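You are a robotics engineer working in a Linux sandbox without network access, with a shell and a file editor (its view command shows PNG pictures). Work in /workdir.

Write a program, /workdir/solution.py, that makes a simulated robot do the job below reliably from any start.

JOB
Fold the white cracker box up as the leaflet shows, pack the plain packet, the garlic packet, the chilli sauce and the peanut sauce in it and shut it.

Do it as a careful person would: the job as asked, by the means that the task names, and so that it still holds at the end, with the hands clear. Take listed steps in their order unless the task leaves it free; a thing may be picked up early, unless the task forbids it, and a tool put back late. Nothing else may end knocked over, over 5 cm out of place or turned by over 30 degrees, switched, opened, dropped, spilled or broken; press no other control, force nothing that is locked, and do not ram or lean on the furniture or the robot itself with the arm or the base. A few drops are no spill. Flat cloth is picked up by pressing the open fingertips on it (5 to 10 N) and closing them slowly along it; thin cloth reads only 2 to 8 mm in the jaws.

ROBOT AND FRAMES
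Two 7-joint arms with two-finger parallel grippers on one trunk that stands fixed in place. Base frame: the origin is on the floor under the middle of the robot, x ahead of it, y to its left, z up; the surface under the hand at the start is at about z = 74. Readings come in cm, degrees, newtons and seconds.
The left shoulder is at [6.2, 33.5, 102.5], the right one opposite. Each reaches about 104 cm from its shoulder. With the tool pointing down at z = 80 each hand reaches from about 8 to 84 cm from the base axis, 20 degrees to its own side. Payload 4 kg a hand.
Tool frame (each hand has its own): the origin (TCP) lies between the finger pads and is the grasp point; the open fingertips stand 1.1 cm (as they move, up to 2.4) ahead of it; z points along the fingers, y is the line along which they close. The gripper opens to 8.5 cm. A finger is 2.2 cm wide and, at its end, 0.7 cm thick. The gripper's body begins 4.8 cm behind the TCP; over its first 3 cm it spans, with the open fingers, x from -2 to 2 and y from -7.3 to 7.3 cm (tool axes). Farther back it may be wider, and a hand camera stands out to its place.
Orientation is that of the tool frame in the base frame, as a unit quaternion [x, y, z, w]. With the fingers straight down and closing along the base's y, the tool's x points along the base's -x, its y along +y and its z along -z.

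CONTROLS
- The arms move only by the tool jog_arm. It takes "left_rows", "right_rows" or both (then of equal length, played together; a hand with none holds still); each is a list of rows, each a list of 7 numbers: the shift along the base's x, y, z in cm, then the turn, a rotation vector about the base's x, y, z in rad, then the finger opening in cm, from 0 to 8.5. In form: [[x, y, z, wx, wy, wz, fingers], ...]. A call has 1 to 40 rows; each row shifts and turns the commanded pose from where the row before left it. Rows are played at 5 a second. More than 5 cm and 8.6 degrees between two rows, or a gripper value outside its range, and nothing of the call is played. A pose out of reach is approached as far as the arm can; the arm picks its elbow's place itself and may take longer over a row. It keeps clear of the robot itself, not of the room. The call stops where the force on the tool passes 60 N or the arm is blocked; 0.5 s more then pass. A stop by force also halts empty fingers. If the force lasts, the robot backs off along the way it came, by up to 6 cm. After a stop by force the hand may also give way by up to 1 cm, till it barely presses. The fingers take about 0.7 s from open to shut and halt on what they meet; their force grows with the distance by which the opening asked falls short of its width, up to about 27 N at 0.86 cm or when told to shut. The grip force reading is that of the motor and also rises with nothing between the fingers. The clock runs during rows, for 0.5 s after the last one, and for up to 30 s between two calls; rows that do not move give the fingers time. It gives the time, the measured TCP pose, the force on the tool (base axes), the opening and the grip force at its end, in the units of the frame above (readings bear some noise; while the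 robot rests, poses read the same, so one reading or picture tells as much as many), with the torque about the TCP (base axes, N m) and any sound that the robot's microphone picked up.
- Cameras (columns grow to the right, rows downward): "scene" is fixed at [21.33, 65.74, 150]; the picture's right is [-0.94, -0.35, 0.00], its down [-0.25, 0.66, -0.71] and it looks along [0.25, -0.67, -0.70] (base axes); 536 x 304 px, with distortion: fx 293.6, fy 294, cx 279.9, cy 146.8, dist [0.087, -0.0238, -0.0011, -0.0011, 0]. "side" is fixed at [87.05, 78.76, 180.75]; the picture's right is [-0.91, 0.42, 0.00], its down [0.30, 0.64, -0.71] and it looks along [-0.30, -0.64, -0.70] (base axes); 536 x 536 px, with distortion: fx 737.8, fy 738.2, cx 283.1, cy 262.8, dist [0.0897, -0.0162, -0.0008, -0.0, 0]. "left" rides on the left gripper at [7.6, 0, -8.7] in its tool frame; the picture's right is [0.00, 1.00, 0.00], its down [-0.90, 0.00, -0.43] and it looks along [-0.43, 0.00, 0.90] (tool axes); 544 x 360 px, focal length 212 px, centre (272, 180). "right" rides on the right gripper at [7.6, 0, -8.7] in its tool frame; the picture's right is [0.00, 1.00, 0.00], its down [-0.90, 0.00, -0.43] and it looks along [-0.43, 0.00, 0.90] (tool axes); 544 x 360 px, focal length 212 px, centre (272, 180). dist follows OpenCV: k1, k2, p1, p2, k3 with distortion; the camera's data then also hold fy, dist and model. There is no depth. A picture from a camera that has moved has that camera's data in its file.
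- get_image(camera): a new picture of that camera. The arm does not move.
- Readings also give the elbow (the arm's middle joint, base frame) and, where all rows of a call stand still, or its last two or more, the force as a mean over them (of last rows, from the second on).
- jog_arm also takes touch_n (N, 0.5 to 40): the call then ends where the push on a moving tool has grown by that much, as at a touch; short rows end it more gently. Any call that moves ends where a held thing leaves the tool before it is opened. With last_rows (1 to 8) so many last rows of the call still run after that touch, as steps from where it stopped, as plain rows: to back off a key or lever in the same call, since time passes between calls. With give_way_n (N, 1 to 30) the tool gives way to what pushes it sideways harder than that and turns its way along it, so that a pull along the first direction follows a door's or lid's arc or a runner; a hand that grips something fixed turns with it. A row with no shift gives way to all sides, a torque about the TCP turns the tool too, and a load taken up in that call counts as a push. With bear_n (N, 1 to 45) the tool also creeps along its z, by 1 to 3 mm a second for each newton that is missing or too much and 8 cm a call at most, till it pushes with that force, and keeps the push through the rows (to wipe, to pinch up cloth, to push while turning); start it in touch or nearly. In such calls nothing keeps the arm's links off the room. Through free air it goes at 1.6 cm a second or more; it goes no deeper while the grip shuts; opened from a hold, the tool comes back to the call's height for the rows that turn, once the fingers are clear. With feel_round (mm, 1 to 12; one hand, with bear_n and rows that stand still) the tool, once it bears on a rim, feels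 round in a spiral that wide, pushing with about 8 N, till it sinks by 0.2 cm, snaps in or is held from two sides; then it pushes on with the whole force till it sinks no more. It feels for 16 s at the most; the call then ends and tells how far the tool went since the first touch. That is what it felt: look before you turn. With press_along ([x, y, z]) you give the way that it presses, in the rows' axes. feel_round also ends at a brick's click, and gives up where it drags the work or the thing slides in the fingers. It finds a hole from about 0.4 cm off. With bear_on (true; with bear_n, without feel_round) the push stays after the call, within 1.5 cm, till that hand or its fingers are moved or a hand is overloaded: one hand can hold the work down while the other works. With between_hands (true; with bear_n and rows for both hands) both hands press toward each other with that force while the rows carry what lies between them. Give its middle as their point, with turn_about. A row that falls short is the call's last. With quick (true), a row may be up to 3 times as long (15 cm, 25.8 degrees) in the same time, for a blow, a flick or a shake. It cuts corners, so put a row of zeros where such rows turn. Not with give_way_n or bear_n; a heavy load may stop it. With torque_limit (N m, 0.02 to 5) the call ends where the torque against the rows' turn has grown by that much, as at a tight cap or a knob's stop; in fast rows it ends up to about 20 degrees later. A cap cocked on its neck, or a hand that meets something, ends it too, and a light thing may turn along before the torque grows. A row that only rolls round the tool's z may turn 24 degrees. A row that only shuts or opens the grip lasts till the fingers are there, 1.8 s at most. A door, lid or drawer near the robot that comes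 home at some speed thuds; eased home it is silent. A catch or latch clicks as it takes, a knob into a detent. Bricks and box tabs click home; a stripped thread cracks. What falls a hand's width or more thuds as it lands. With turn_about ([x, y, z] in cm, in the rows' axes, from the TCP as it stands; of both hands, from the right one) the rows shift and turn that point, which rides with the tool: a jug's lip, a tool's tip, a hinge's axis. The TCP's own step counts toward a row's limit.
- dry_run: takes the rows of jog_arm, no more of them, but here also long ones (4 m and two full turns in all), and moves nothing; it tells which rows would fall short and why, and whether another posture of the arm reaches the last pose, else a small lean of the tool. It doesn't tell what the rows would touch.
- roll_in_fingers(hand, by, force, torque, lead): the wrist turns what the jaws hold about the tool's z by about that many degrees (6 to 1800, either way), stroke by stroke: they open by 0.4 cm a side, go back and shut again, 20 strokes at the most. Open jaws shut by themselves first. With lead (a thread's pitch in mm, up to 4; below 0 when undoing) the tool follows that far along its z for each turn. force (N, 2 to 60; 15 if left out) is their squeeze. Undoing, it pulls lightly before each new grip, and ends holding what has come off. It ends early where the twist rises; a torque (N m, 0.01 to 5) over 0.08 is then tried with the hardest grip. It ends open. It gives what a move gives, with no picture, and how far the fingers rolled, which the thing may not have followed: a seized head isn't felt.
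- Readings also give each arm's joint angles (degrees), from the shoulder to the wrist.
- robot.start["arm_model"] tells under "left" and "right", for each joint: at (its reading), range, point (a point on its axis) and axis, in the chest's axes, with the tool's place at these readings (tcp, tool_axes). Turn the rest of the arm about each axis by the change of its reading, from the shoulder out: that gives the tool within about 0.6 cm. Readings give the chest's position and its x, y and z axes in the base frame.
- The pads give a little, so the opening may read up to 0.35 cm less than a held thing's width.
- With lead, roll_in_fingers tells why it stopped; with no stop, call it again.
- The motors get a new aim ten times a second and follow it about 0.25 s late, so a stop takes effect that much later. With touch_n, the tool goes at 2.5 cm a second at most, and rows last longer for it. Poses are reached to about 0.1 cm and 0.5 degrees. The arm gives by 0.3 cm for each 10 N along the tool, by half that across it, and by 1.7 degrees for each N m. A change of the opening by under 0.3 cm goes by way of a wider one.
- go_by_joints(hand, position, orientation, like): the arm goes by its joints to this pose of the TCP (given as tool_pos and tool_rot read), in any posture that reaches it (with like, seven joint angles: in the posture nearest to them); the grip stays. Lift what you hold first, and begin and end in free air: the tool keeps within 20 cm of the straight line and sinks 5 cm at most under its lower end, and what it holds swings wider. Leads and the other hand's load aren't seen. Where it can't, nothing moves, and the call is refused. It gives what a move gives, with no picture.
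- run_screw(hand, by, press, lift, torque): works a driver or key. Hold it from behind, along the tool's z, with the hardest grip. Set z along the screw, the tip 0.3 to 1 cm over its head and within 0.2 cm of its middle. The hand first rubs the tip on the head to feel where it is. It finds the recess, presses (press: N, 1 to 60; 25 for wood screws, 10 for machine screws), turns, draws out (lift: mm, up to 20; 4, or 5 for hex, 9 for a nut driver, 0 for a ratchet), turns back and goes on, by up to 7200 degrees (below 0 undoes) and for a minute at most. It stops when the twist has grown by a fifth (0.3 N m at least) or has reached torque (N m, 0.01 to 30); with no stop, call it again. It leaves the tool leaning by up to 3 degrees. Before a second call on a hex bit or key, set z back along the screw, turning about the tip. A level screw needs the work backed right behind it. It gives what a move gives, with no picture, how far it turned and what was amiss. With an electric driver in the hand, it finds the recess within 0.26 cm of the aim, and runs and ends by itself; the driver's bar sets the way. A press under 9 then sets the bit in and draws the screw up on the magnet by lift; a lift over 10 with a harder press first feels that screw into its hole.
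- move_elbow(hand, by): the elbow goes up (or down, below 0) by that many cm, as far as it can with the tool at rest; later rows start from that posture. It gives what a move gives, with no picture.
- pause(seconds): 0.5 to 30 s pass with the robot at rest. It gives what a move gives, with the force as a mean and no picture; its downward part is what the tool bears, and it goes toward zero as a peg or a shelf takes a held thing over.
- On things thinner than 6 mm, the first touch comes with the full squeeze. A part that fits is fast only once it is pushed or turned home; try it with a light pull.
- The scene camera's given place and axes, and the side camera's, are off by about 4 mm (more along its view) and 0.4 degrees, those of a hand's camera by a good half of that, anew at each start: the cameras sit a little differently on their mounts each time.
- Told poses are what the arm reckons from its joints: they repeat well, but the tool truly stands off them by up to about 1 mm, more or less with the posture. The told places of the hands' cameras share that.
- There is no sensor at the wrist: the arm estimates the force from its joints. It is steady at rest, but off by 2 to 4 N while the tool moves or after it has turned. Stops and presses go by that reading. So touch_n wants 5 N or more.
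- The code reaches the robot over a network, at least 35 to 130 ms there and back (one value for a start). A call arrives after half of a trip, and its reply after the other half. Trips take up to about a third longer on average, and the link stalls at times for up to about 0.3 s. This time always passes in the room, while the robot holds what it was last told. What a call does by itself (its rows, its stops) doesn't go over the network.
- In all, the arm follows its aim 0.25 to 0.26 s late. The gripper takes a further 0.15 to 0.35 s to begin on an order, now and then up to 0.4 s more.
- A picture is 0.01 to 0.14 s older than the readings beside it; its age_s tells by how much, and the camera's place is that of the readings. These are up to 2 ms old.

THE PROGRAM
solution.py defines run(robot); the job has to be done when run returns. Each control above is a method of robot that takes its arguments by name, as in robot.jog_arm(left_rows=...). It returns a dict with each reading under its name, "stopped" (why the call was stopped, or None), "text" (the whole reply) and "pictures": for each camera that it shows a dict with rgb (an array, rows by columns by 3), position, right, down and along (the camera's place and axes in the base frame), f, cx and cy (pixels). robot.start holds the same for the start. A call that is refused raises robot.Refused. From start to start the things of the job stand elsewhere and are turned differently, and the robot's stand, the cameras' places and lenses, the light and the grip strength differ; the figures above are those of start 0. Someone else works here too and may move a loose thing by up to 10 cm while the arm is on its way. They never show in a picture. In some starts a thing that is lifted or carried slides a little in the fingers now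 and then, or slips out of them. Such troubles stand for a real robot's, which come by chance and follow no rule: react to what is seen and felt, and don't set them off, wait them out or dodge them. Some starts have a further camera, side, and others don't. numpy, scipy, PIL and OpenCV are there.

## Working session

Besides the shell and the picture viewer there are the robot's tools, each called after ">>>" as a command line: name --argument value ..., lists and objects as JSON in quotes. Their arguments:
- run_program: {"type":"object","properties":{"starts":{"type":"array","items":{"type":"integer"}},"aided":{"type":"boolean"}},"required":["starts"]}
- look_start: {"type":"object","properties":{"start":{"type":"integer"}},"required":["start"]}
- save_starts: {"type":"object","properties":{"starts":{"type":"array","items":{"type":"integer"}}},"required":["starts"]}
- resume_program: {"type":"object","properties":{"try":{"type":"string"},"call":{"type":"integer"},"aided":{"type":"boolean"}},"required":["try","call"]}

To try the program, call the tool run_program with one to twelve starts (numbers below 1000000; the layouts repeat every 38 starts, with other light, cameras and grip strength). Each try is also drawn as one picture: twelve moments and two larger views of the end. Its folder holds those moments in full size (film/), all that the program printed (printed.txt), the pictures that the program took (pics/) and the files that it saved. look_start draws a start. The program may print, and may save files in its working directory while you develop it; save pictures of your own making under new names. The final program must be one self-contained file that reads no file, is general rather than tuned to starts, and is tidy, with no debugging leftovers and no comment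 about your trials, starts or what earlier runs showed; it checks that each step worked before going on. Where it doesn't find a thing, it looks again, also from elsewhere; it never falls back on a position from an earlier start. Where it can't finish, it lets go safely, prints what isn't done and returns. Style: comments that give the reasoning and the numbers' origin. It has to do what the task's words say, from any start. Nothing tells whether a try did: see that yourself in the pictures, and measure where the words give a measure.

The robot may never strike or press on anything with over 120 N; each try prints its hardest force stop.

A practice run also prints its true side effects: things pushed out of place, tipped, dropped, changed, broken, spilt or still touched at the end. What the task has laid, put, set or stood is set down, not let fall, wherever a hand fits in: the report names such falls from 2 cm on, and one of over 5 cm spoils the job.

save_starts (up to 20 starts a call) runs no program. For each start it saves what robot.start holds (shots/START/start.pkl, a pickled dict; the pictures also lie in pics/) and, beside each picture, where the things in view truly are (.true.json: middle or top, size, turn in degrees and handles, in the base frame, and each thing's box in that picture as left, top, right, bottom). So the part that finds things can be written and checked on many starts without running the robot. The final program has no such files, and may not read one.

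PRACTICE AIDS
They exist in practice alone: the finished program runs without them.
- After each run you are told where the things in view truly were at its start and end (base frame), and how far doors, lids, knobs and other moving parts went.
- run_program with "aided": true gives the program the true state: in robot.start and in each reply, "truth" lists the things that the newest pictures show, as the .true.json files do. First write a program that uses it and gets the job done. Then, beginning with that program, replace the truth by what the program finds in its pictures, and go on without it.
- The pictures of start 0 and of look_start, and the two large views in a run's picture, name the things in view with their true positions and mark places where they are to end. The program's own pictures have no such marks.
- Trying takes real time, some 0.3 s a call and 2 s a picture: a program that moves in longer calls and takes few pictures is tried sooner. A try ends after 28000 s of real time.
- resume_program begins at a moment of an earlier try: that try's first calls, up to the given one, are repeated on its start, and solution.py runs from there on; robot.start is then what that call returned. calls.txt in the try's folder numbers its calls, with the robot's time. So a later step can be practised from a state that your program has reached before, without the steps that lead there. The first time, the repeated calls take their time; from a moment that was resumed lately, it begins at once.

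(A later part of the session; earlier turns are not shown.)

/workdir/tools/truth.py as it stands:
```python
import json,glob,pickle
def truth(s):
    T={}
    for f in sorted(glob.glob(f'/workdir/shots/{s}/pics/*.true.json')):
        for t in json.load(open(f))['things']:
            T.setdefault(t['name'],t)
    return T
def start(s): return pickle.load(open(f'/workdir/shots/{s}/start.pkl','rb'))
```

```bash
cd /workdir; cat src/60_pack.py src/90_run.py; cat dv/e1.py; cat dv/dbg.py
```

```text
# ---------------------------------------------------------------------------------------
# Packing.
# ---------------------------------------------------------------------------------------

# Two rows, with a finger's room between them, and clear of where wings and flap come down.
SLOTS = {PLAIN: (-2.7, 4.1), GARLIC: (-2.7, -2.6), CHILLI: (5.2, 3.5), PEANUT: (5.2, -2.7)}
GRIP_HEIGHT = 1.4   # of the fingertips above a thing's foot
WORLD = Frame(0, 0, 0)


def hand_balls(opening):
    """Balls (x, y, z, radius) that cover the hand, in tool axes from between the fingertips."""
    balls = [(7.6, 0, -11.5, 3), (0, 0, -16, 4.8), (0, 0, -24, 4.8), (0, 0, -32, 6)]
    for s in (-1, 1):
        balls.append((0, s * 2.6, -10.5, 3.8))
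        balls += [(x, s * (opening / 2 + out), z, radius) for x in (-0.5, 0.5)
                  for out, z, radius in ((0.3, -0.5, 0.6), (0.3, -1.7, 0.6), (0.7, -3, 1), (1.2, -5.5, 1.6))]
    return np.array(balls)


class Grip(NamedTuple):
    heading: float  # of the camera's side of the hand
    pitch: float    # lean about the closing line
    roll: float     # lean to the side
    along: float    # from the thing's middle towards the heading
    opening: float

    def rot(self):
        return turn(UP, self.heading) * turn(EX, self.roll) * turn(EY, self.pitch) * upright(EX)

    def point(self):
        """Where the fingertips are, from the middle of the thing's foot."""
        return vec(*self.along * vec(*cs(self.heading)), GRIP_HEIGHT)


class Packer(Folder):
    def within(self, pose):
        x, y, _ = self.frame.local((*pose[:2], 0))
        return abs(x) < SIDE_X and abs(y) < BACK_Y

    def inside(self, name):
        return self.within(self.goods[name])

    def foot(self, name):
        return vec(*self.goods[name][:2], CARD * self.inside(name))

    def in_slot(self, name):
        """Whether a thing lies in the box, close enough to its slot to hinder nothing."""
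        if name not in self.goods:
            return False
        corners = self.frame.local(outline(name, self.goods[name]))
        off = self.frame.local((*self.goods[name][:2], 0))[:2] - SLOTS[name]
        return (np.abs(off).max() < 1.3 and np.abs(corners[:, 0]).max() < 8.6
                and corners[:, 1].min() > -6.4)

    def plan_grip(self, name):
        """The grip that keeps the hand clear of everything round a thing, with the least lean.

        A lean about the closing line is kept till the thing is set down. A sideways lean is not:
        the pads tilt the thing to themselves.
        """
        arms, foot = self.arms, self.foot(name)
        middle, room = WORLD.world(foot), self.table.room(least=11)
        near = [rim_points(card_faces(self.frame, self.angles))[1]]
        for other in set(self.goods) - {name}:
            corners = outline(other, self.goods[other]) + UP * (GOODS_HEIGHT - 0.5)
            near += [np.linspace(a, b, 40 // len(corners), endpoint=False)
                     for a, b in zip(corners, np.roll(corners, 1, 0))]
        near = cKDTree(np.concatenate(near))
        headings = self.goods[name][2] + vec(0, 180) if name in PACKETS else range(0, 360, 15)
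        options = []
        for choice in product(headings, (0, -10, 10, -20, 20, -30, 30), (0, -8, 8, -16, 16),
                              (0, -1.6, 1.6, -3.2, 3.2) if name in PACKETS else [0], (7.0, 6.0)):
            grip = Grip(*choice)
            point, balls = middle + grip.point(), hand_balls(grip.opening)
            centres = point + grip.rot().apply(balls[:, :3])
            gaps = np.array([near.query(centres)[0] - 0.4,
                             self.table.frame.local(centres)[:, 1] - 1.5,
                             # The leaflet leans back, and so leaves more room higher up.
                             room(centres) + 0.5 * (centres[:, 2] - TABLE_Z)]) - balls[:, 3]
            stretch = arms.chain[self.packer].stretch(Pose(point, grip.rot()))
            options.append((12 * (np.minimum(gaps, 0) ** 2).sum() + max(0, stretch - 69) ** 2
                            + (grip.pitch / 16) ** 2 + (grip.roll / 9) ** 2
                            + (grip.along / 3) ** 2 + 7 - grip.opening, grip))
        best, least = None, np.inf
        for cost, grip in sorted(options)[:60]:
            for way in (0, 180):
                twist = abs(wrap(self.frame.yaw + way - grip.heading))
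                if cost < least and twist < 140:
                    down = grip._replace(heading=way, roll=0)
                    # Towards the near side, the back ear stands in the finger's way.
                    total = cost + twist / 90 + (name == PLAIN) * max(0, -down.point()[0])
                    total += arms.posture(self.packer, self.gripping(foot, grip),
                                          [self.in_box(name, down)])[0]
                    if total < least:
                        best, least = (grip, down), total
        if best is None:
            raise Trouble(f'the {name} is out of reach')
        return best

    def gripping(self, foot, grip, opening=8.5, back=0.0):
        """The hand round a thing whose foot is given in the base frame, or so far back from it."""
        return self.at(foot + grip.point(), grip.rot(), opening, UP * back, WORLD)

    def in_box(self, name, down, opening=5.0):
        return self.at(vec(*SLOTS[name], CARD) + down.point(), down.rot(), opening)

    def notice(self, name):
        """Update where the goods round one of them are, from higher up if it is not seen."""
        arms, base = self.arms, self.foot(name)[2]
        home = arms.aim[self.packer]
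        for shift in ((0, 0, 0), (-3, 3, 5)):
            if any(shift):
                arms.jog(self.packer, home.moved(shift))
            found = find_goods(arms.view(self.packer), self.table.colour[self.packer], self.goods[name],
                               14, base)
            if any(shift):
                arms.jog(self.packer, home)
            self.goods.update((other, pose) for other, pose in found.items()
                              if other == name or not self.inside(other))
            if name in found:
                return
        del self.goods[name]
        raise Trouble(f'the {name} is not where it was')

    def approach(self, name):
        """Bring the hand over a thing, with a last look from close by. Should it or a neighbour
        have been moved, the grip is planned anew. Gives the grips to take it and to set it down."""
        for _ in range(3):
            known, (grip, down) = dict(self.goods), self.plan_grip(name)
            self.station(self.packer, self.foot(name) + UP * 17, grip.rot(), 8.5, frame=WORLD,
                         then=[self.gripping(self.foot(name), grip), self.in_box(name, down)])
            for close in (False, True):
                self.notice(name)
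                changes = {other: np.abs(wrap(pose - known.get(other, pose + 9), 180))
                           for other, pose in self.goods.items()}
                if any((change > (1.5, 1.5, 12)).any() for change in changes.values()):
                    break
                twist = wrap(self.goods[name][2] - known[name][2], 180)
                aligned = grip._replace(heading=grip.heading + twist)
                if close:
                    return aligned, down
                self.arms.jog(self.packer, self.gripping(self.foot(name), aligned, back=6.6))
        raise Trouble(f'the things round the {name} do not lie still')

    def pick(self, name, grip):
        arms, foot = self.arms, self.foot(name)
        arms.jog(self.packer, self.gripping(foot, grip, grip.opening, back=4.5), still=2)
        width = 2 * (PACKET_HALF[1] if name in PACKETS else CUP_RADIUS)
        grasp = self.gripping(foot, grip, width)
        if arms.jog(self.packer, grasp.moved(opening=grip.opening), step=0.5, touch_n=10):
            raise Trouble(f'a finger met something beside the {name}')
        arms.jog(self.packer, grasp.moved(opening=width - 0.9), still=5)
        if abs(arms.pose(self.packer).opening - width) > 0.65:
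            raise Trouble(f'the {name} is not between the fingers')
        arms.carrying = True

    def carry(self, name, down):
        """Bring the thing over its slot, no higher than it takes to pass the goods and the walls."""
        arms, start = self.arms, self.arms.aim[self.packer]
        end = self.in_box(name, down, arms.pose(self.packer).opening)
        spin, path = (end.rot * start.rot.inv()).as_rotvec(), []
        for share in np.linspace(0, 1, 14):
            position = start.position + share * (end.position - start.position)
            beside = np.linalg.norm(np.maximum(np.abs(self.frame.local(position)[:2]) - (10, 8.5), 0))
            rot = Rot.from_rotvec(spin * np.clip((share - 0.25) / 0.6, 0, 1)) * start.rot
            path.append(Pose(position + UP * np.interp(beside, (7, 10), (6.4, 4.6)), rot, start.opening))
        arms.jog(self.packer, *path, step=2.5, swing=6)
        return end.moved(opening=start.opening)

    def set_down(self, name, down):
        arms, end = self.arms, self.carry(name, down)
        if not arms.holds(self.packer):
            raise Trouble(f'the {name} has slipped out')
        width = arms.pose(self.packer).opening
        arms.jog(self.packer, end, step=0.5, touch_n=6)
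        if arms.pose(self.packer).position[2] > end.position[2] + 1.5:
            # It has met a wall or a neighbour: see whether the box is still where it was.
            arms.jog(self.packer, end.moved(UP * 7))
            self.fit(arms.view(self.packer))
            end = self.carry(name, down)
            arms.jog(self.packer, end, step=0.5, touch_n=8)
        arms.carrying = False
        arms.jog(self.packer, arms.aim[self.packer].moved(opening=width + 0.9), still=4)
        self.leave(self.packer, self.frame.rot.inv().apply(end.rot.apply(DOWN)) * 7)

    def inspect(self, *awaited):
        """See which goods lie in the box, from up to three places, as lids glare from some."""
        expected = {*awaited, *filter(self.inside, self.goods)}
        missing = set(expected)
        camera = np.sign(self.frame.rot.inv().apply(self.arms.aim[self.packer].rot.apply(EX))[0]) * EX
        for place in (vec(0, -1, 21), vec(0, 3, 19) - 7 * camera, vec(0, -6, 23) + 2 * camera):
            self.station(self.packer, place, upright(camera), 8.5)
            view = self.look(self.packer)
            found = find_goods(view, self.table.colour[self.packer], self.frame.origin, 10, CARD)
            found = {name: pose for name, pose in found.items()
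                     if name in expected and self.within(pose)}
            self.goods.update(found)
            missing -= set(found)
            if not missing:
                break
        for name in missing:
            self.goods.pop(name, None)

    def pack(self, name):
        if self.packer == 'right' and self.tip('left')[1] < 25:
            self.park('left', 28)
        if self.attempt or not any(map(self.inside, self.goods)):
            self.inspect(*{name} - set(self.goods))
        if name not in self.goods:
            self.seek([name])
        if name not in self.goods:
            raise Trouble(f'the {name} is not to be seen')
        if self.in_slot(name):
            return
        grip, down = self.approach(name)
        if not self.in_slot(name):      # seen from close by, it may lie well after all
            self.pick(name, grip)
            del self.goods[name]
            self.set_down(name, down)
            self.inspect(name)
        if not self.in_slot(name):
            raise Trouble(f'the {name} does not lie in its place')

    def check_goods(self):
        """The last look into the box has shown all four; one that was pushed is put back."""
        for name in SLOTS:
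            if not self.in_slot(name):
                self.pack(name)


def steps(job):
    """(what it does, the method, its arguments), in the order of the leaflet and the job."""
    return [('find the blank', job.survey),
            ('fold the first side up', job.fold_side, True),
            ('slide the blank within reach', job.place_for_walls),
            ('fold the second side up', job.fold_side, False),
            ('fold the near back ear in', job.fold_ear, 'back', NEAR),
            ('fold the far back ear in', job.fold_ear, 'back', FAR),
            ('bring the front within reach', job.place_for_front),
            ('fold the near front ear in', job.fold_ear, 'front', NEAR),
            ('fold the far front ear in', job.fold_ear, 'front', FAR),
            ('raise the front wall', job.raise_front),
            ('roll the front wall over and lock it', job.lock_front),
            ('make room for the lid', job.place_for_lid),
            ('fold the far wing up', job.fold_wing, FAR),
            ('fold the near wing up', job.fold_wing, NEAR),
            ('fold the flap up', job.fold_flap),
            ('raise the back wall and the lid', job.raise_lid),
            *((f'pack the {name}', job.pack, name) for name in SLOTS),
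            ('check the goods', job.check_goods),
            ('shut the lid', job.shut)]


def perform(job, todo):
    """Each step checks itself; one that fails is begun anew from a fresh look."""
    for index, (what, method, *arguments) in enumerate(todo):
        for job.attempt in range(ATTEMPTS):
            try:
                method(*arguments)
                break
            except Trouble as trouble:
                print(f'Could not {what}: {trouble}.')
                job.back_off()
        else:
            print('Not done:', '; '.join(step[0] for step in todo[index:]) + '.')
            return
    print('The box is folded, packed and shut.')


def run(robot):
    job = Packer(robot)
    perform(job, steps(job))
def run(robot):
    _arms(robot); j,st=_resume(robot,'080_start1',0,21); _D['n']=17
    globals()['ATTEMPTS']=3
    perform(j,st)
import re as _re, pickle as _pk, builtins as _bi, time as _time
np.set_printoptions(precision=2, suppress=True, linewidth=200)
_LOG=open('log.txt','w')
def print(*a): _LOG.write(' '.join(map(str,a))+'\n'); _LOG.flush()
SHORT={'left side':'LS','right side':'RS','left front ear':'LFE','right front ear':'RFE','left back ear':'LBE','right back ear':'RBE','front wall':'FW','wall top':'WT','inner wall':'IW','back wall':'BW','lid':'LID','left lid wing':'LW','right lid wing':'RW','lid flap':'FL'}
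MINE={('side',-1):'LS',('side',1):'RS',('front ear',-1):'LFE',('front ear',1):'RFE',('back ear',-1):'LBE',('back ear',1):'RBE','front':'FW','top':'WT','inner':'IW','back':'BW','lid':'LID',('wing',-1):'LW',('wing',1):'RW','flap':'FL'}
_D=dict(T={},new={},seen={},n=0,job=None,depth=0)
_call=Arms.call
def _take(r):
    if r.get('truth'):
        tr=r['truth']; tr=tr['things'] if isinstance(tr,dict) else tr
        _D['new']={t['name'].replace('white cracker box ',''):t for t in tr}; _D['T'].update(_D['new'])
def _dcall(self,name,**a):
    try: r=_call(self,name,**a)
    except Trouble as e: print('  REFUSED',name,str(e)[:250]); raise
    _D['n']+=1
    for l in r.get('text','').split('\n'):
        if l and not _re.match(r'(left|right)_|chest|time|(left|right) joints allow|taken|stops so far',l): print('  TEXT',_D['n'],l[:110],*[_f(self.force(h),0) for h in HANDS if 'stop' in l])
    _take(r)
    if name=='get_image':
        c=a['camera']; p=r['pictures'][c]; j=_D['job']
        _pk.dump(dict(cam=c,pic=p,truth=_D['new'],T=_D['T'],opening=self.state.get(c+'_opening'),mount=self.mount.get(c),joints={h:self.state[h+'_joint angles'] for h in HANDS},frame=j and j.frame and j.frame.pose,angles=j and j.angles,springy=j and j.springy),open('v%03d_%s.pkl'%(_D['n'],c),'wb'))
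    return r
Arms.call=_dcall
def _truepose(T=None):
    T=T or _D['new']; b=T.get('white cracker box')
    if not b: return None
    p={k:np.array(v['pivot'][:2]) for k,v in T.items() if 'pivot' in v}; yaw=b['yaw']
    for a,c,o in(('left side','right side',0),('front wall','back wall',90)):
        if a in p and c in p: d=p[c]-p[a]; yaw=np.clip(np.degrees(np.arctan2(d[1],d[0]))-o,b['yaw']-.5,b['yaw']+.5); break
    return vec(*b['centre'][:2],yaw)
def _changes():
    t=_D['new']; out=[]
    for k,v in SHORT.items():
        if k in t and abs(t[k]['now']-_D['seen'].get(k,0))>2.5: _D['seen'][k]=t[k]['now']; out.append(f"{v}={t[k]['now']:.0f}")
    return ' '.join(out)
_f=lambda v,n=1:','.join(f'{x:.{n}f}' for x in v)
def _err(j):
    p=_truepose()
    return '' if p is None or j.frame is None else 'e(%s)'%_f(j.frame.pose-p)
def _trace(cls,name,show):
    old=getattr(cls,name)
    def new(self,*a,**k):
        _D['job']=self
        try: r=old(self,*a,**k)
        except Trouble as e: raise
        s=show(self,r,*a,**k)
        if s is not None: print(f"{_D['n']} {name}",s,_changes())
        return r
    setattr(cls,name,new)
_fit=fit_box
def fit_box(*a,**k): r=_fit(*a,**k); _D['fit']=r[2:]; return r
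def _hand(j,h): return f"{h[0]}({_f(j.tip(h))}) F({_f(j.frame.rot.inv().apply(j.arms.force(h)),0)})"
_trace(Bench,'look',lambda j,r,h,*c: f"{h[0]} {_err(j)} {_D['fit'][0]}/{_D['fit'][1]} "+' '.join(f"{MINE[n]}~{j.angles[n]:.0f}" for n in c))
_trace(Bench,'survey',lambda j,r: f"t={j.arms.state['time']:.0f} {_f(j.frame.pose)} {_err(j)} table {_f(j.table.frame.pose)} goods {len(j.goods)}")
_trace(Bench,'best_place',lambda j,r,*a,**k: f"{_f(j.frame.pose,0)} -> {_f(r.pose,0)}")
_trace(Bench,'pin',lambda j,r,h,*a: _hand(j,h))
_ea=ear_angle
def ear_angle(*a): r=_ea(*a); print('  ear~',r); return r
for _n in 'lift_edge lift_front fold_over tip_front catch_front roll_front seat_front'.split(): _trace(Folder,_n,lambda j,r,*a,**k:_err(j))
def _save(j,tag):
    _pk.dump(dict(frame=j.frame.pose,angles=j.angles,springy=j.springy,holding=j.holding,roles=(j.remote,j.fore,j.aft,j.packer),goods=j.goods,wall=0,table=dict(vars(j.table),frame=j.table.frame.pose),mount=j.arms.mount,aim={h:(p.position,p.rot.as_quat(),p.opening) for h,p in j.arms.aim.items()},model=j.arms.robot.start['arm_model'],n=_D['n']),open(f's_{tag}.pkl','wb'))
def _load(cls,robot,path):
    S=_pk.load(open('/workdir/runs/'+path,'rb')); robot.start['arm_model']=S['model']; j=cls(robot); _D['job']=j; _D['n']=S['n']
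    j.frame=Frame(*S['frame']); j.angles=S['angles']; j.springy=S['springy']; j.holding=S['holding']; j.remote,j.fore,j.aft,j.packer=S.get('roles',(False,'right','left','right')); vars(j.table).update(S['table']); j.arms.mount=S['mount']; j.arms.wall=j.table.frame=Frame(*j.table.frame); j.goods=S['goods']
    j.arms.aim={h:Pose(p,Rot.from_quat(q),g) for h,(p,q,g) in S['aim'].items()}; return j
def _arms(robot): _take(robot.start)
def _gerr(j,n):
    t=_D['new'].get(n)
    if not t or n not in j.goods: return f'{n[:2]}?'
    g=j.goods[n]; tp=_truepose(_D['T']); L=Frame(*tp).local(np.array(t['centre']))
    return f"{n[:2]} err({_f(g[:2]-t['centre'][:2])}"+(f",{wrap(g[2]-t['yaw'],180):.0f}" if n in PACKETS else '')+f") true in box({_f(L)}"+(f",{wrap(t['yaw']-tp[2],180):.0f}" if n in PACKETS else '')+")"
_trace(Packer,'notice',lambda j,r,n: f"{_gerr(j,n)}")
_trace(Packer,'plan_grip',lambda j,r,n: f"{n} {_f(r[0])} way {r[1][0]}")
_trace(Packer,'pick',lambda j,r,n,g: f"g={j.arms.pose(j.packer).opening:.2f} {j.arms.state[j.packer+'_grip_force']:.0f}N")
_trace(Packer,'carry',lambda j,r,n,d: f"g={j.arms.pose(j.packer).opening:.2f} {_gerr(j,n)[-28:]}")
_trace(Packer,'set_down',lambda j,r,n,d: f"{_err(j)}")

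_steps=steps
def steps(j):
    _D['job']=j
    def wrapped(i,m):
        def f(*a):
            try: m(*a)
            except Trouble: print(_D['n'],'FAIL',i,_err(j),_changes()); raise
            print(f"{_D['n']} == {i} {m.__name__ if m.__name__!='new' else 'survey'} t={j.arms.state['time']:.0f}",_err(j),_changes()); _save(j,i)
        return f
    return [(w,wrapped(i,m),*a) for i,(w,m,*a) in enumerate(_steps(j))]
def _resume(robot,run,i,upto=99):
    j=_load(Packer,robot,f'{run}/s_{i}.pkl'); return j,steps(j)[i+1:upto+1]
```

```bash
cd /workdir; ls runs | tail -5; ls runs/085_start1 | head -50; tail -40 runs/085_start1/log.txt; cat tools/kmock.py | head -80
```

```text
081_start1
082_start1
083_start1
084_start1
085_start1
calls.txt
film
film.png
log.txt
pics
printed.txt
s_1.pkl
s_10.pkl
s_11.pkl
s_2.pkl
s_3.pkl
s_4.pkl
s_5.pkl
s_6.pkl
s_7.pkl
s_8.pkl
s_9.pkl
solution.py
v021_right.pkl
v028_left.pkl
v040_left.pkl
v046_left.pkl
v052_left.pkl
v056_right.pkl
v062_left.pkl
v074_left.pkl
v082_right.pkl
v088_left.pkl
v089_left.pkl
v102_left.pkl
v108_right.pkl
v114_left.pkl
v121_left.pkl
v128_left.pkl
v134_left.pkl
v141_left.pkl
v146_right.pkl
v159_right.pkl
v165_left.pkl
v172_left.pkl
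v179_left.pkl
v187_left.pkl
v199_left.pkl
v223_left.pkl
v230_left.pkl
v235_right.pkl
v247_right.pkl
v258_right.pkl
  TEXT 150 stopped in row 5 (right hand): the arm was blocked; the commanded pose is now the measured one -1,0,-0 1,1,3
150 FAIL 7 e(0.1,-0.3,0.1) 
Could not fold the near front ear in: a move of the right hand ended early: stopped in row 5 (right hand): the arm was blocked; the commanded pose is now the measured one.
159 look r e(0.2,-0.1,0.1) 122/156  
164 pin r(-0.0,2.8,0.9) F(-2,-5,26) 
165 look l e(0.0,-0.0,-0.0) 110/153  
172 look l e(-0.0,-0.1,0.1) 95/140  LFE=84
  ear~ 84.5
172 == 7 fold_ear t=412 e(-0.0,-0.1,0.1) 
179 look l e(-0.1,-0.0,0.1) 71/153  RS=87 RFE=86
  ear~ 89.0
179 == 8 fold_ear t=431 e(-0.1,-0.0,0.1) 
186 pin r(0.1,1.7,0.8) F(-2,4,29) 
187 look l e(0.0,-0.0,0.0) 95/144  
194 lift_front e(0.0,-0.0,0.0) FW=6 WT=44 IW=14
199 look l e(0.0,-0.2,0.2) 97/126 FW~37 FW=34 WT=24 IW=1
199 == 9 raise_front t=489 e(0.0,-0.2,0.2) 
202 tip_front e(-0.1,-0.2,0.2) LS=88 LFE=93 RFE=92 FW=90 WT=75 IW=9
  TEXT 204 stopped in row 3 (left hand): the held thing left the tool; the commanded pose is now the measured one 0,3,3 1,2,3
208 roll_front e(0.1,0.1,-0.2) RS=90 LFE=90 RFE=90 WT=97 IW=60
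  TEXT 214 heard: click, click
215 seat_front e(0.0,0.0,0.2) WT=94 IW=85
216 == 10 lock_front t=522 e(0.3,0.5,0.2) 
216 best_place 46,45,145 -> 40,35,-7 
223 look l e(0.2,-0.1,-0.0) 87/107  
230 look l e(0.1,-0.2,0.2) 102/110  
230 == 11 place_for_lid t=558 e(0.1,-0.2,0.2) 
235 look r e(0.2,0.0,-0.0) 99/114  
  TEXT 239 stopped in row 4 (right hand): the arm was blocked; the commanded pose is now the measured one -1,-2,2 -0,-2,-1
239 FAIL 12 e(-0.3,-0.4,-0.0) 
Could not fold the far wing up: a move of the right hand ended early: stopped in row 4 (right hand): the arm was blocked; the commanded pose is now the measured one.
247 look r e(0.2,0.1,-0.1) 102/114  
  TEXT 251 stopped in row 4 (right hand): the arm was blocked; the commanded pose is now the measured one 0,0,1 -1,-2,-0
251 FAIL 12 e(-0.3,-0.4,0.2) 
Could not fold the far wing up: a move of the right hand ended early: stopped in row 4 (right hand): the arm was blocked; the commanded pose is now the measured one.
258 look r e(0.2,0.0,0.2) 105/114  
  TEXT 262 stopped in row 4 (right hand): the arm was blocked; the commanded pose is now the measured one 1,-1,1 -0,-1,-1
262 FAIL 12 e(-0.3,-0.6,0.2) 
Could not fold the far wing up: a move of the right hand ended early: stopped in row 4 (right hand): the arm was blocked; the commanded pose is now the measured one.
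Not done: fold the far wing up; fold the near wing up; fold the flap up; raise the back wall and the lid; pack the plain packet; pack the garlic packet; pack the chilli sauce; pack the peanut sauce; check the goods; shut the lid.
"""kinematics-only dry run of solution.py: python3 tools/kmock.py STARTS"""
import sys; sys.path.insert(0,'/workdir/tools')
from mock import *
from multiprocessing import Pool
def handpts(p,R,g):
    L=[(0,0,1.5,1.2),(0,0,-1,1.5)]+[(0,y,-5,2.5) for y in(-3,3)]+[(0,y,-9,3.7) for y in(-2.7,2.7)]+[(7.6,0,-10,2.5),(0,0,-14,4.5),(0,0,-20,4.5),(0,0,-26,5)]
    L=np.array(L,float); return p+L[:,:3]@R.T,L[:,3]
def one(n):
    G=load(); m=Mock(n,G); m.heard='heard: click, click'; out=[]
    T=m.T; b=T['white cracker box']
    G['fit_box']=lambda v,f,a,*x,**k:(f,dict(a),100,100); G['_D']['fit']=(0,0)
    G['crease_angle']=lambda v,f,a,w,n,*x:a.get(n,0)
    G['ear_angle']=lambda *a:88
    G['find_goods']=lambda *a,**k:{**{n:np.r_[T[n]['centre'][:2],T[n]['yaw']] for n in G['PACKETS']+G['CUPS'] if n in T},**(G['_D']['job'].goods if G['_D']['job'] else {}),**placed}
    pk=G['Packer'].pack
    def pack(j,*a): m.grip=1; pk(j,*a); m.grip=0
    sd=G['Packer'].set_down; placed={}
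    def set_down(j,name,end): sd(j,name,end); placed[name]=np.r_[j.frame.world((*G['SLOTS'][name],0))[:2],j.frame.yaw]
    G['Packer'].set_down=set_down
    G['Packer'].pack=pack; m.grip=0
    add=G['Table'].add
    G['Table'].add=lambda s,v,f,**k: add(s,v,f) if any(v.told is p for p in m.start['pictures'].values()) else None
    fb=G['Table'].find_borders
    def find(s,f):
        fb(s,f); x,y,h=s.frame.pose
        if n%38!=1: y=-49.5 if y>-52 else -54.5 if y>-57 else -59.5; s.frame=G['Frame'](max(x,29.5),y,0)
        s.clutter=s.frame.local(G['MAP'])[...,1]>90; W['end']=(y if n%38!=1 else -49.5,0); s.colour.setdefault('right',0); s.colour.setdefault('left',0)
    G['Table'].find_borders=find
    def pin(j,h,push,*path): j.arms.jog(h,*path); j.holding=h
    G['Bench'].pin=pin
    if 'mock_setup' in G: G['mock_setup'](m)
    W=dict(apart=(99,0),wall=(99,0),lim=(99,''),miss=(0,0))
    def watch(h):
        pts={}
        for k in m.H:
            p,R,P,_=m.K[k].forward(m.q[k]); a,r=handpts(p,R,m.g[k]); bd=m.K[k].body(m.q[k])[4:17]
            pts[k]=(np.vstack([a,bd]),np.r_[r,[6]*len(bd)])
        (a,r),(c,s)=pts['left'],pts['right']
        d=(np.linalg.norm(a[:,None]-c,axis=2)-r[:,None]-s).min(); N=G['_D']['n']
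        W['apart']=min(W['apart'],(round(d,1),N))
        nrm=np.array([0,1.]) if n%38!=1 else np.array([-.707,.707])
        if N>3: W['wall']=min(W['wall'],(round((pts[h][0][:,:2]@nrm-pts[h][1]).min()-W['end'][0],1),N))
        K=m.K[h]
        if N>8: W['lim']=min(W['lim'],(round(np.degrees(np.minimum(m.q[h]-K.limit[:,0],K.limit[:,1]-m.q[h])).min()),f'{N}{h[0]}{np.degrees(m.q[h]).round().astype(int).tolist()}'.replace(' ','')))
    m.watch=watch
    rep=m.reply
    def reply(stopped=None):
        for h in m.H: W['miss']=max(W['miss'],(round(np.linalg.norm(m.K[h].forward(m.q[h])[0]-m.cmd[h][0]),1),G['_D']['n']))
        r=rep(stopped)
        pk_=G['_D']['job'].packer if G['_D']['job'] else 'right'
        if m.grip: r[pk_+'_opening']=max(r[pk_+'_opening'],4.8)
        return r
    m.reply=reply
    G['run'](m); L=open('log.txt').read().split('\n'); open(f'/tmp/kmock{n}.txt','w').write('\n'.join(l for l in L if 'TEXT' not in l))
    bp=' ; '.join(l.split('best_place')[1].strip() for l in L if 'best_place' in l)
    bad=[l for l in L if 'Could not' in l or 'Error' in l]
    return f"{n} t{m.t:.0f} c{m.calls} "+' '.join(f'{k}{v[0]:g}@{v[1]}' for k,v in W.items())+f" | {bp} {bad[:1] or ''}"
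if __name__=='__main__':
    ids=list(map(int,sys.argv[1:])) or range(38)
    with Pool(min(len(ids),os.cpu_count()),maxtasksperchild=1) as p: print('\n'.join(p.map(one,ids,1)))
```

```bash
cd /workdir; ls runs/085_start1/film; cat src/24_table.py; cat tools/src.py
```

```text
00_60s.png
01_84s.png
02_101s.png
03_136s.png
04_174s.png
05_209s.png
06_246s.png
07_293s.png
08_363s.png
09_456s.png
10_550s.png
11_638s.png


class Table:
    """What the views have shown of the table: free wood, its near edge and its right end."""

    def __init__(self):
        self.colour = {}    # camera: the wood's colour, taken from a ring round the blank
        self.free, self.card, self.clutter = np.zeros((3, *MAP_X.shape), bool)
        self.frame = None   # at the corner where the near edge meets the wall, x along the wall
        self.likeness = []

    def add(self, view, frame, over_racks=False):
        seen, card = view.at(MAP), footprint(frame, {})
        known = np.isfinite(seen[..., 0])
        ring = seen[(grown(card, 5) > grown(card, 1.5)) & known]
        if len(ring) > (400 if view.camera in self.colour else 100):
            self.colour[view.camera] = np.median(ring, 0)
        self.card = grown(card, 1) > 0
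        if view.camera in self.colour:
            off = cv2.blur(np.nan_to_num(seen - self.colour[view.camera]), (3, 3))
            known = (grown(1 - known.astype(np.uint8), 0.5) | grown(card, 1)) == 0
            # Shadows are warmer and darker. The floor is as warm as the table, but redder.
            wood = (np.abs(off - (0.1, 0, -0.2)) < (0.3, 0.04, 0.9)).all(2)
            self.free |= known & wood
            # Beyond the lid stand racks of thin posts, between which every cell shows wood in
            # some view. There one view from close above is enough to count a cell as taken.
            if over_racks:
                beyond = self.frame.local(MAP)[..., 1] > self.frame.local(frame.world(EY * 24))[1]
                self.clutter = known & ~wood & beyond
            likeness = np.exp(-((off / (0.25, 0.04, 0.8)) ** 2).sum(2))
            self.likeness.append(np.where(known, likeness, np.nan))

    def find_borders(self, frame):
        """The two square lines at which the views agree best that the wood ends."""
        slopes = np.nansum([np.gradient(v) for v in self.likeness], axis=0)
        cells = MAP[..., :2] - frame.origin[:2]
        close = np.linalg.norm(cells, axis=2) < 70
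        cells, slopes, free = cells[close], slopes[:, close].T, self.free[close]

        def border(normal, near, far, top=None):
            bins = np.arange(-far, -near, MAP_STEP)
            weights = slopes @ normal * (1 if top is None else top)
            rise = np.histogram(cells @ normal, bins, weights=weights)[0]
            rise = np.convolve(rise, (1, 2, 3, 3, 3, 2, 1), 'same') / 3
            if top is not None:     # a row of goods makes a line too, but has wood beyond it
                beyond = np.histogram(cells[top & free] @ normal + 3, bins)[0].cumsum()
                rise *= np.exp(-beyond * MAP_STEP ** 2 / 200)
            return rise.max(), bins[rise.argmax()] + MAP_STEP / 2
        best = 0
        for heading in frame.yaw + np.arange(-40, 41):
            inward, leftward = vec(*cs(heading)), vec(*cs(heading + 90))
            first, edge = border(inward, 6, 32)
            second, end = border(leftward, 25, 65, cells @ inward > edge)
            if first + second > best:
                best = first + second
                self.frame = Frame(*(frame.origin[:2] + edge * inward + end * leftward), heading)

    def top(self):
        return self.frame.local(MAP)[..., 0] > 1.5

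    def wood(self):
        return (self.free | self.card) & self.top()

    def room(self, outlines=(), least=2.0):
        """A function that gives the distance of points from whatever stands on the table
        and is at least so wide."""
        top = self.top()

        def without_specks(mask, size):
            return cv2.morphologyEx(mask.astype(np.uint8), cv2.MORPH_OPEN, np.ones((size, size)))
        # The racks' wooden feet reach about 3 beyond their posts.
        taken = without_specks(top & ~self.free, int(least / MAP_STEP))
        taken |= grown(without_specks(top & self.clutter, 2), 3)
        taken[self.card] = 0
        taken |= paint(outlines)
        field = (cv2.distanceTransform(1 - taken, cv2.DIST_L2, 5)
                 - cv2.distanceTransform(taken, cv2.DIST_L2, 5)) * MAP_STEP

        def room(points):
            cells = np.round((points[..., :2] - MAP[0, 0, :2]) / MAP_STEP).astype(int)
            cells = cells.clip(0, np.array(field.shape) - 1)
            return field[cells[..., 0], cells[..., 1]]
        return room
import glob,sys
sys.path.insert(0,'/workdir/tools')
exec(''.join(open(f).read() for f in sorted(glob.glob('/workdir/src/*.py'))))
from truth import truth,start
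np.set_printoptions(precision=2,suppress=True,linewidth=200)
def truepose(T):
    b=T['white cracker box']; p={k.replace('white cracker box ',''):np.array(v['pivot'][:2]) for k,v in T.items() if 'pivot' in v}
    yaw=b['yaw']
    if 'inner wall' in p and 'lid' in p: d=p['lid']-p['inner wall']; yaw=np.degrees(np.arctan2(d[1],d[0]))-90
    return vec(*b['centre'][:2],yaw)
import pickle
def dumps(d,pat='*'): return [dict(pickle.load(open(f,'rb')),f=f) for f in sorted(glob.glob(f'/workdir/runs/{d}/v{pat}.pkl'))]
def mkview(r,mounts=None):
    c=r['cam']; return View(c,r['pic'],r['opening'],mounts[c] if mounts else r['mount']) if c in HANDS else View(c,r['pic'])
def tile(ims,n=3,name='a'):
    H=max(i.shape[0] for i in ims); W=max(i.shape[1] for i in ims); ims=[cv2.copyMakeBorder(np.ascontiguousarray(i),0,H-i.shape[0],0,W-i.shape[1],0) for i in ims]
    while len(ims)%n: ims.append(ims[0]*0)
    cv2.imwrite(f'/workdir/view/{name}.png',np.vstack([np.hstack(ims[i:i+n]) for i in range(0,len(ims),n)])[:,:,::-1])
def overlay(v,frame,angles,reach=3):
    im=v.told['rgb'].copy(); im[np.isnan(v.colour[...,0])]//=2
    i,f,px,n,found,seen=card_edges(v,card_faces(frame,angles),reach)
    for p,a,b in zip(px,found,seen):
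        if b: cv2.circle(im,tuple(map(int,p)),1,(0,255,0) if a else (255,0,0),-1)
    return im
```

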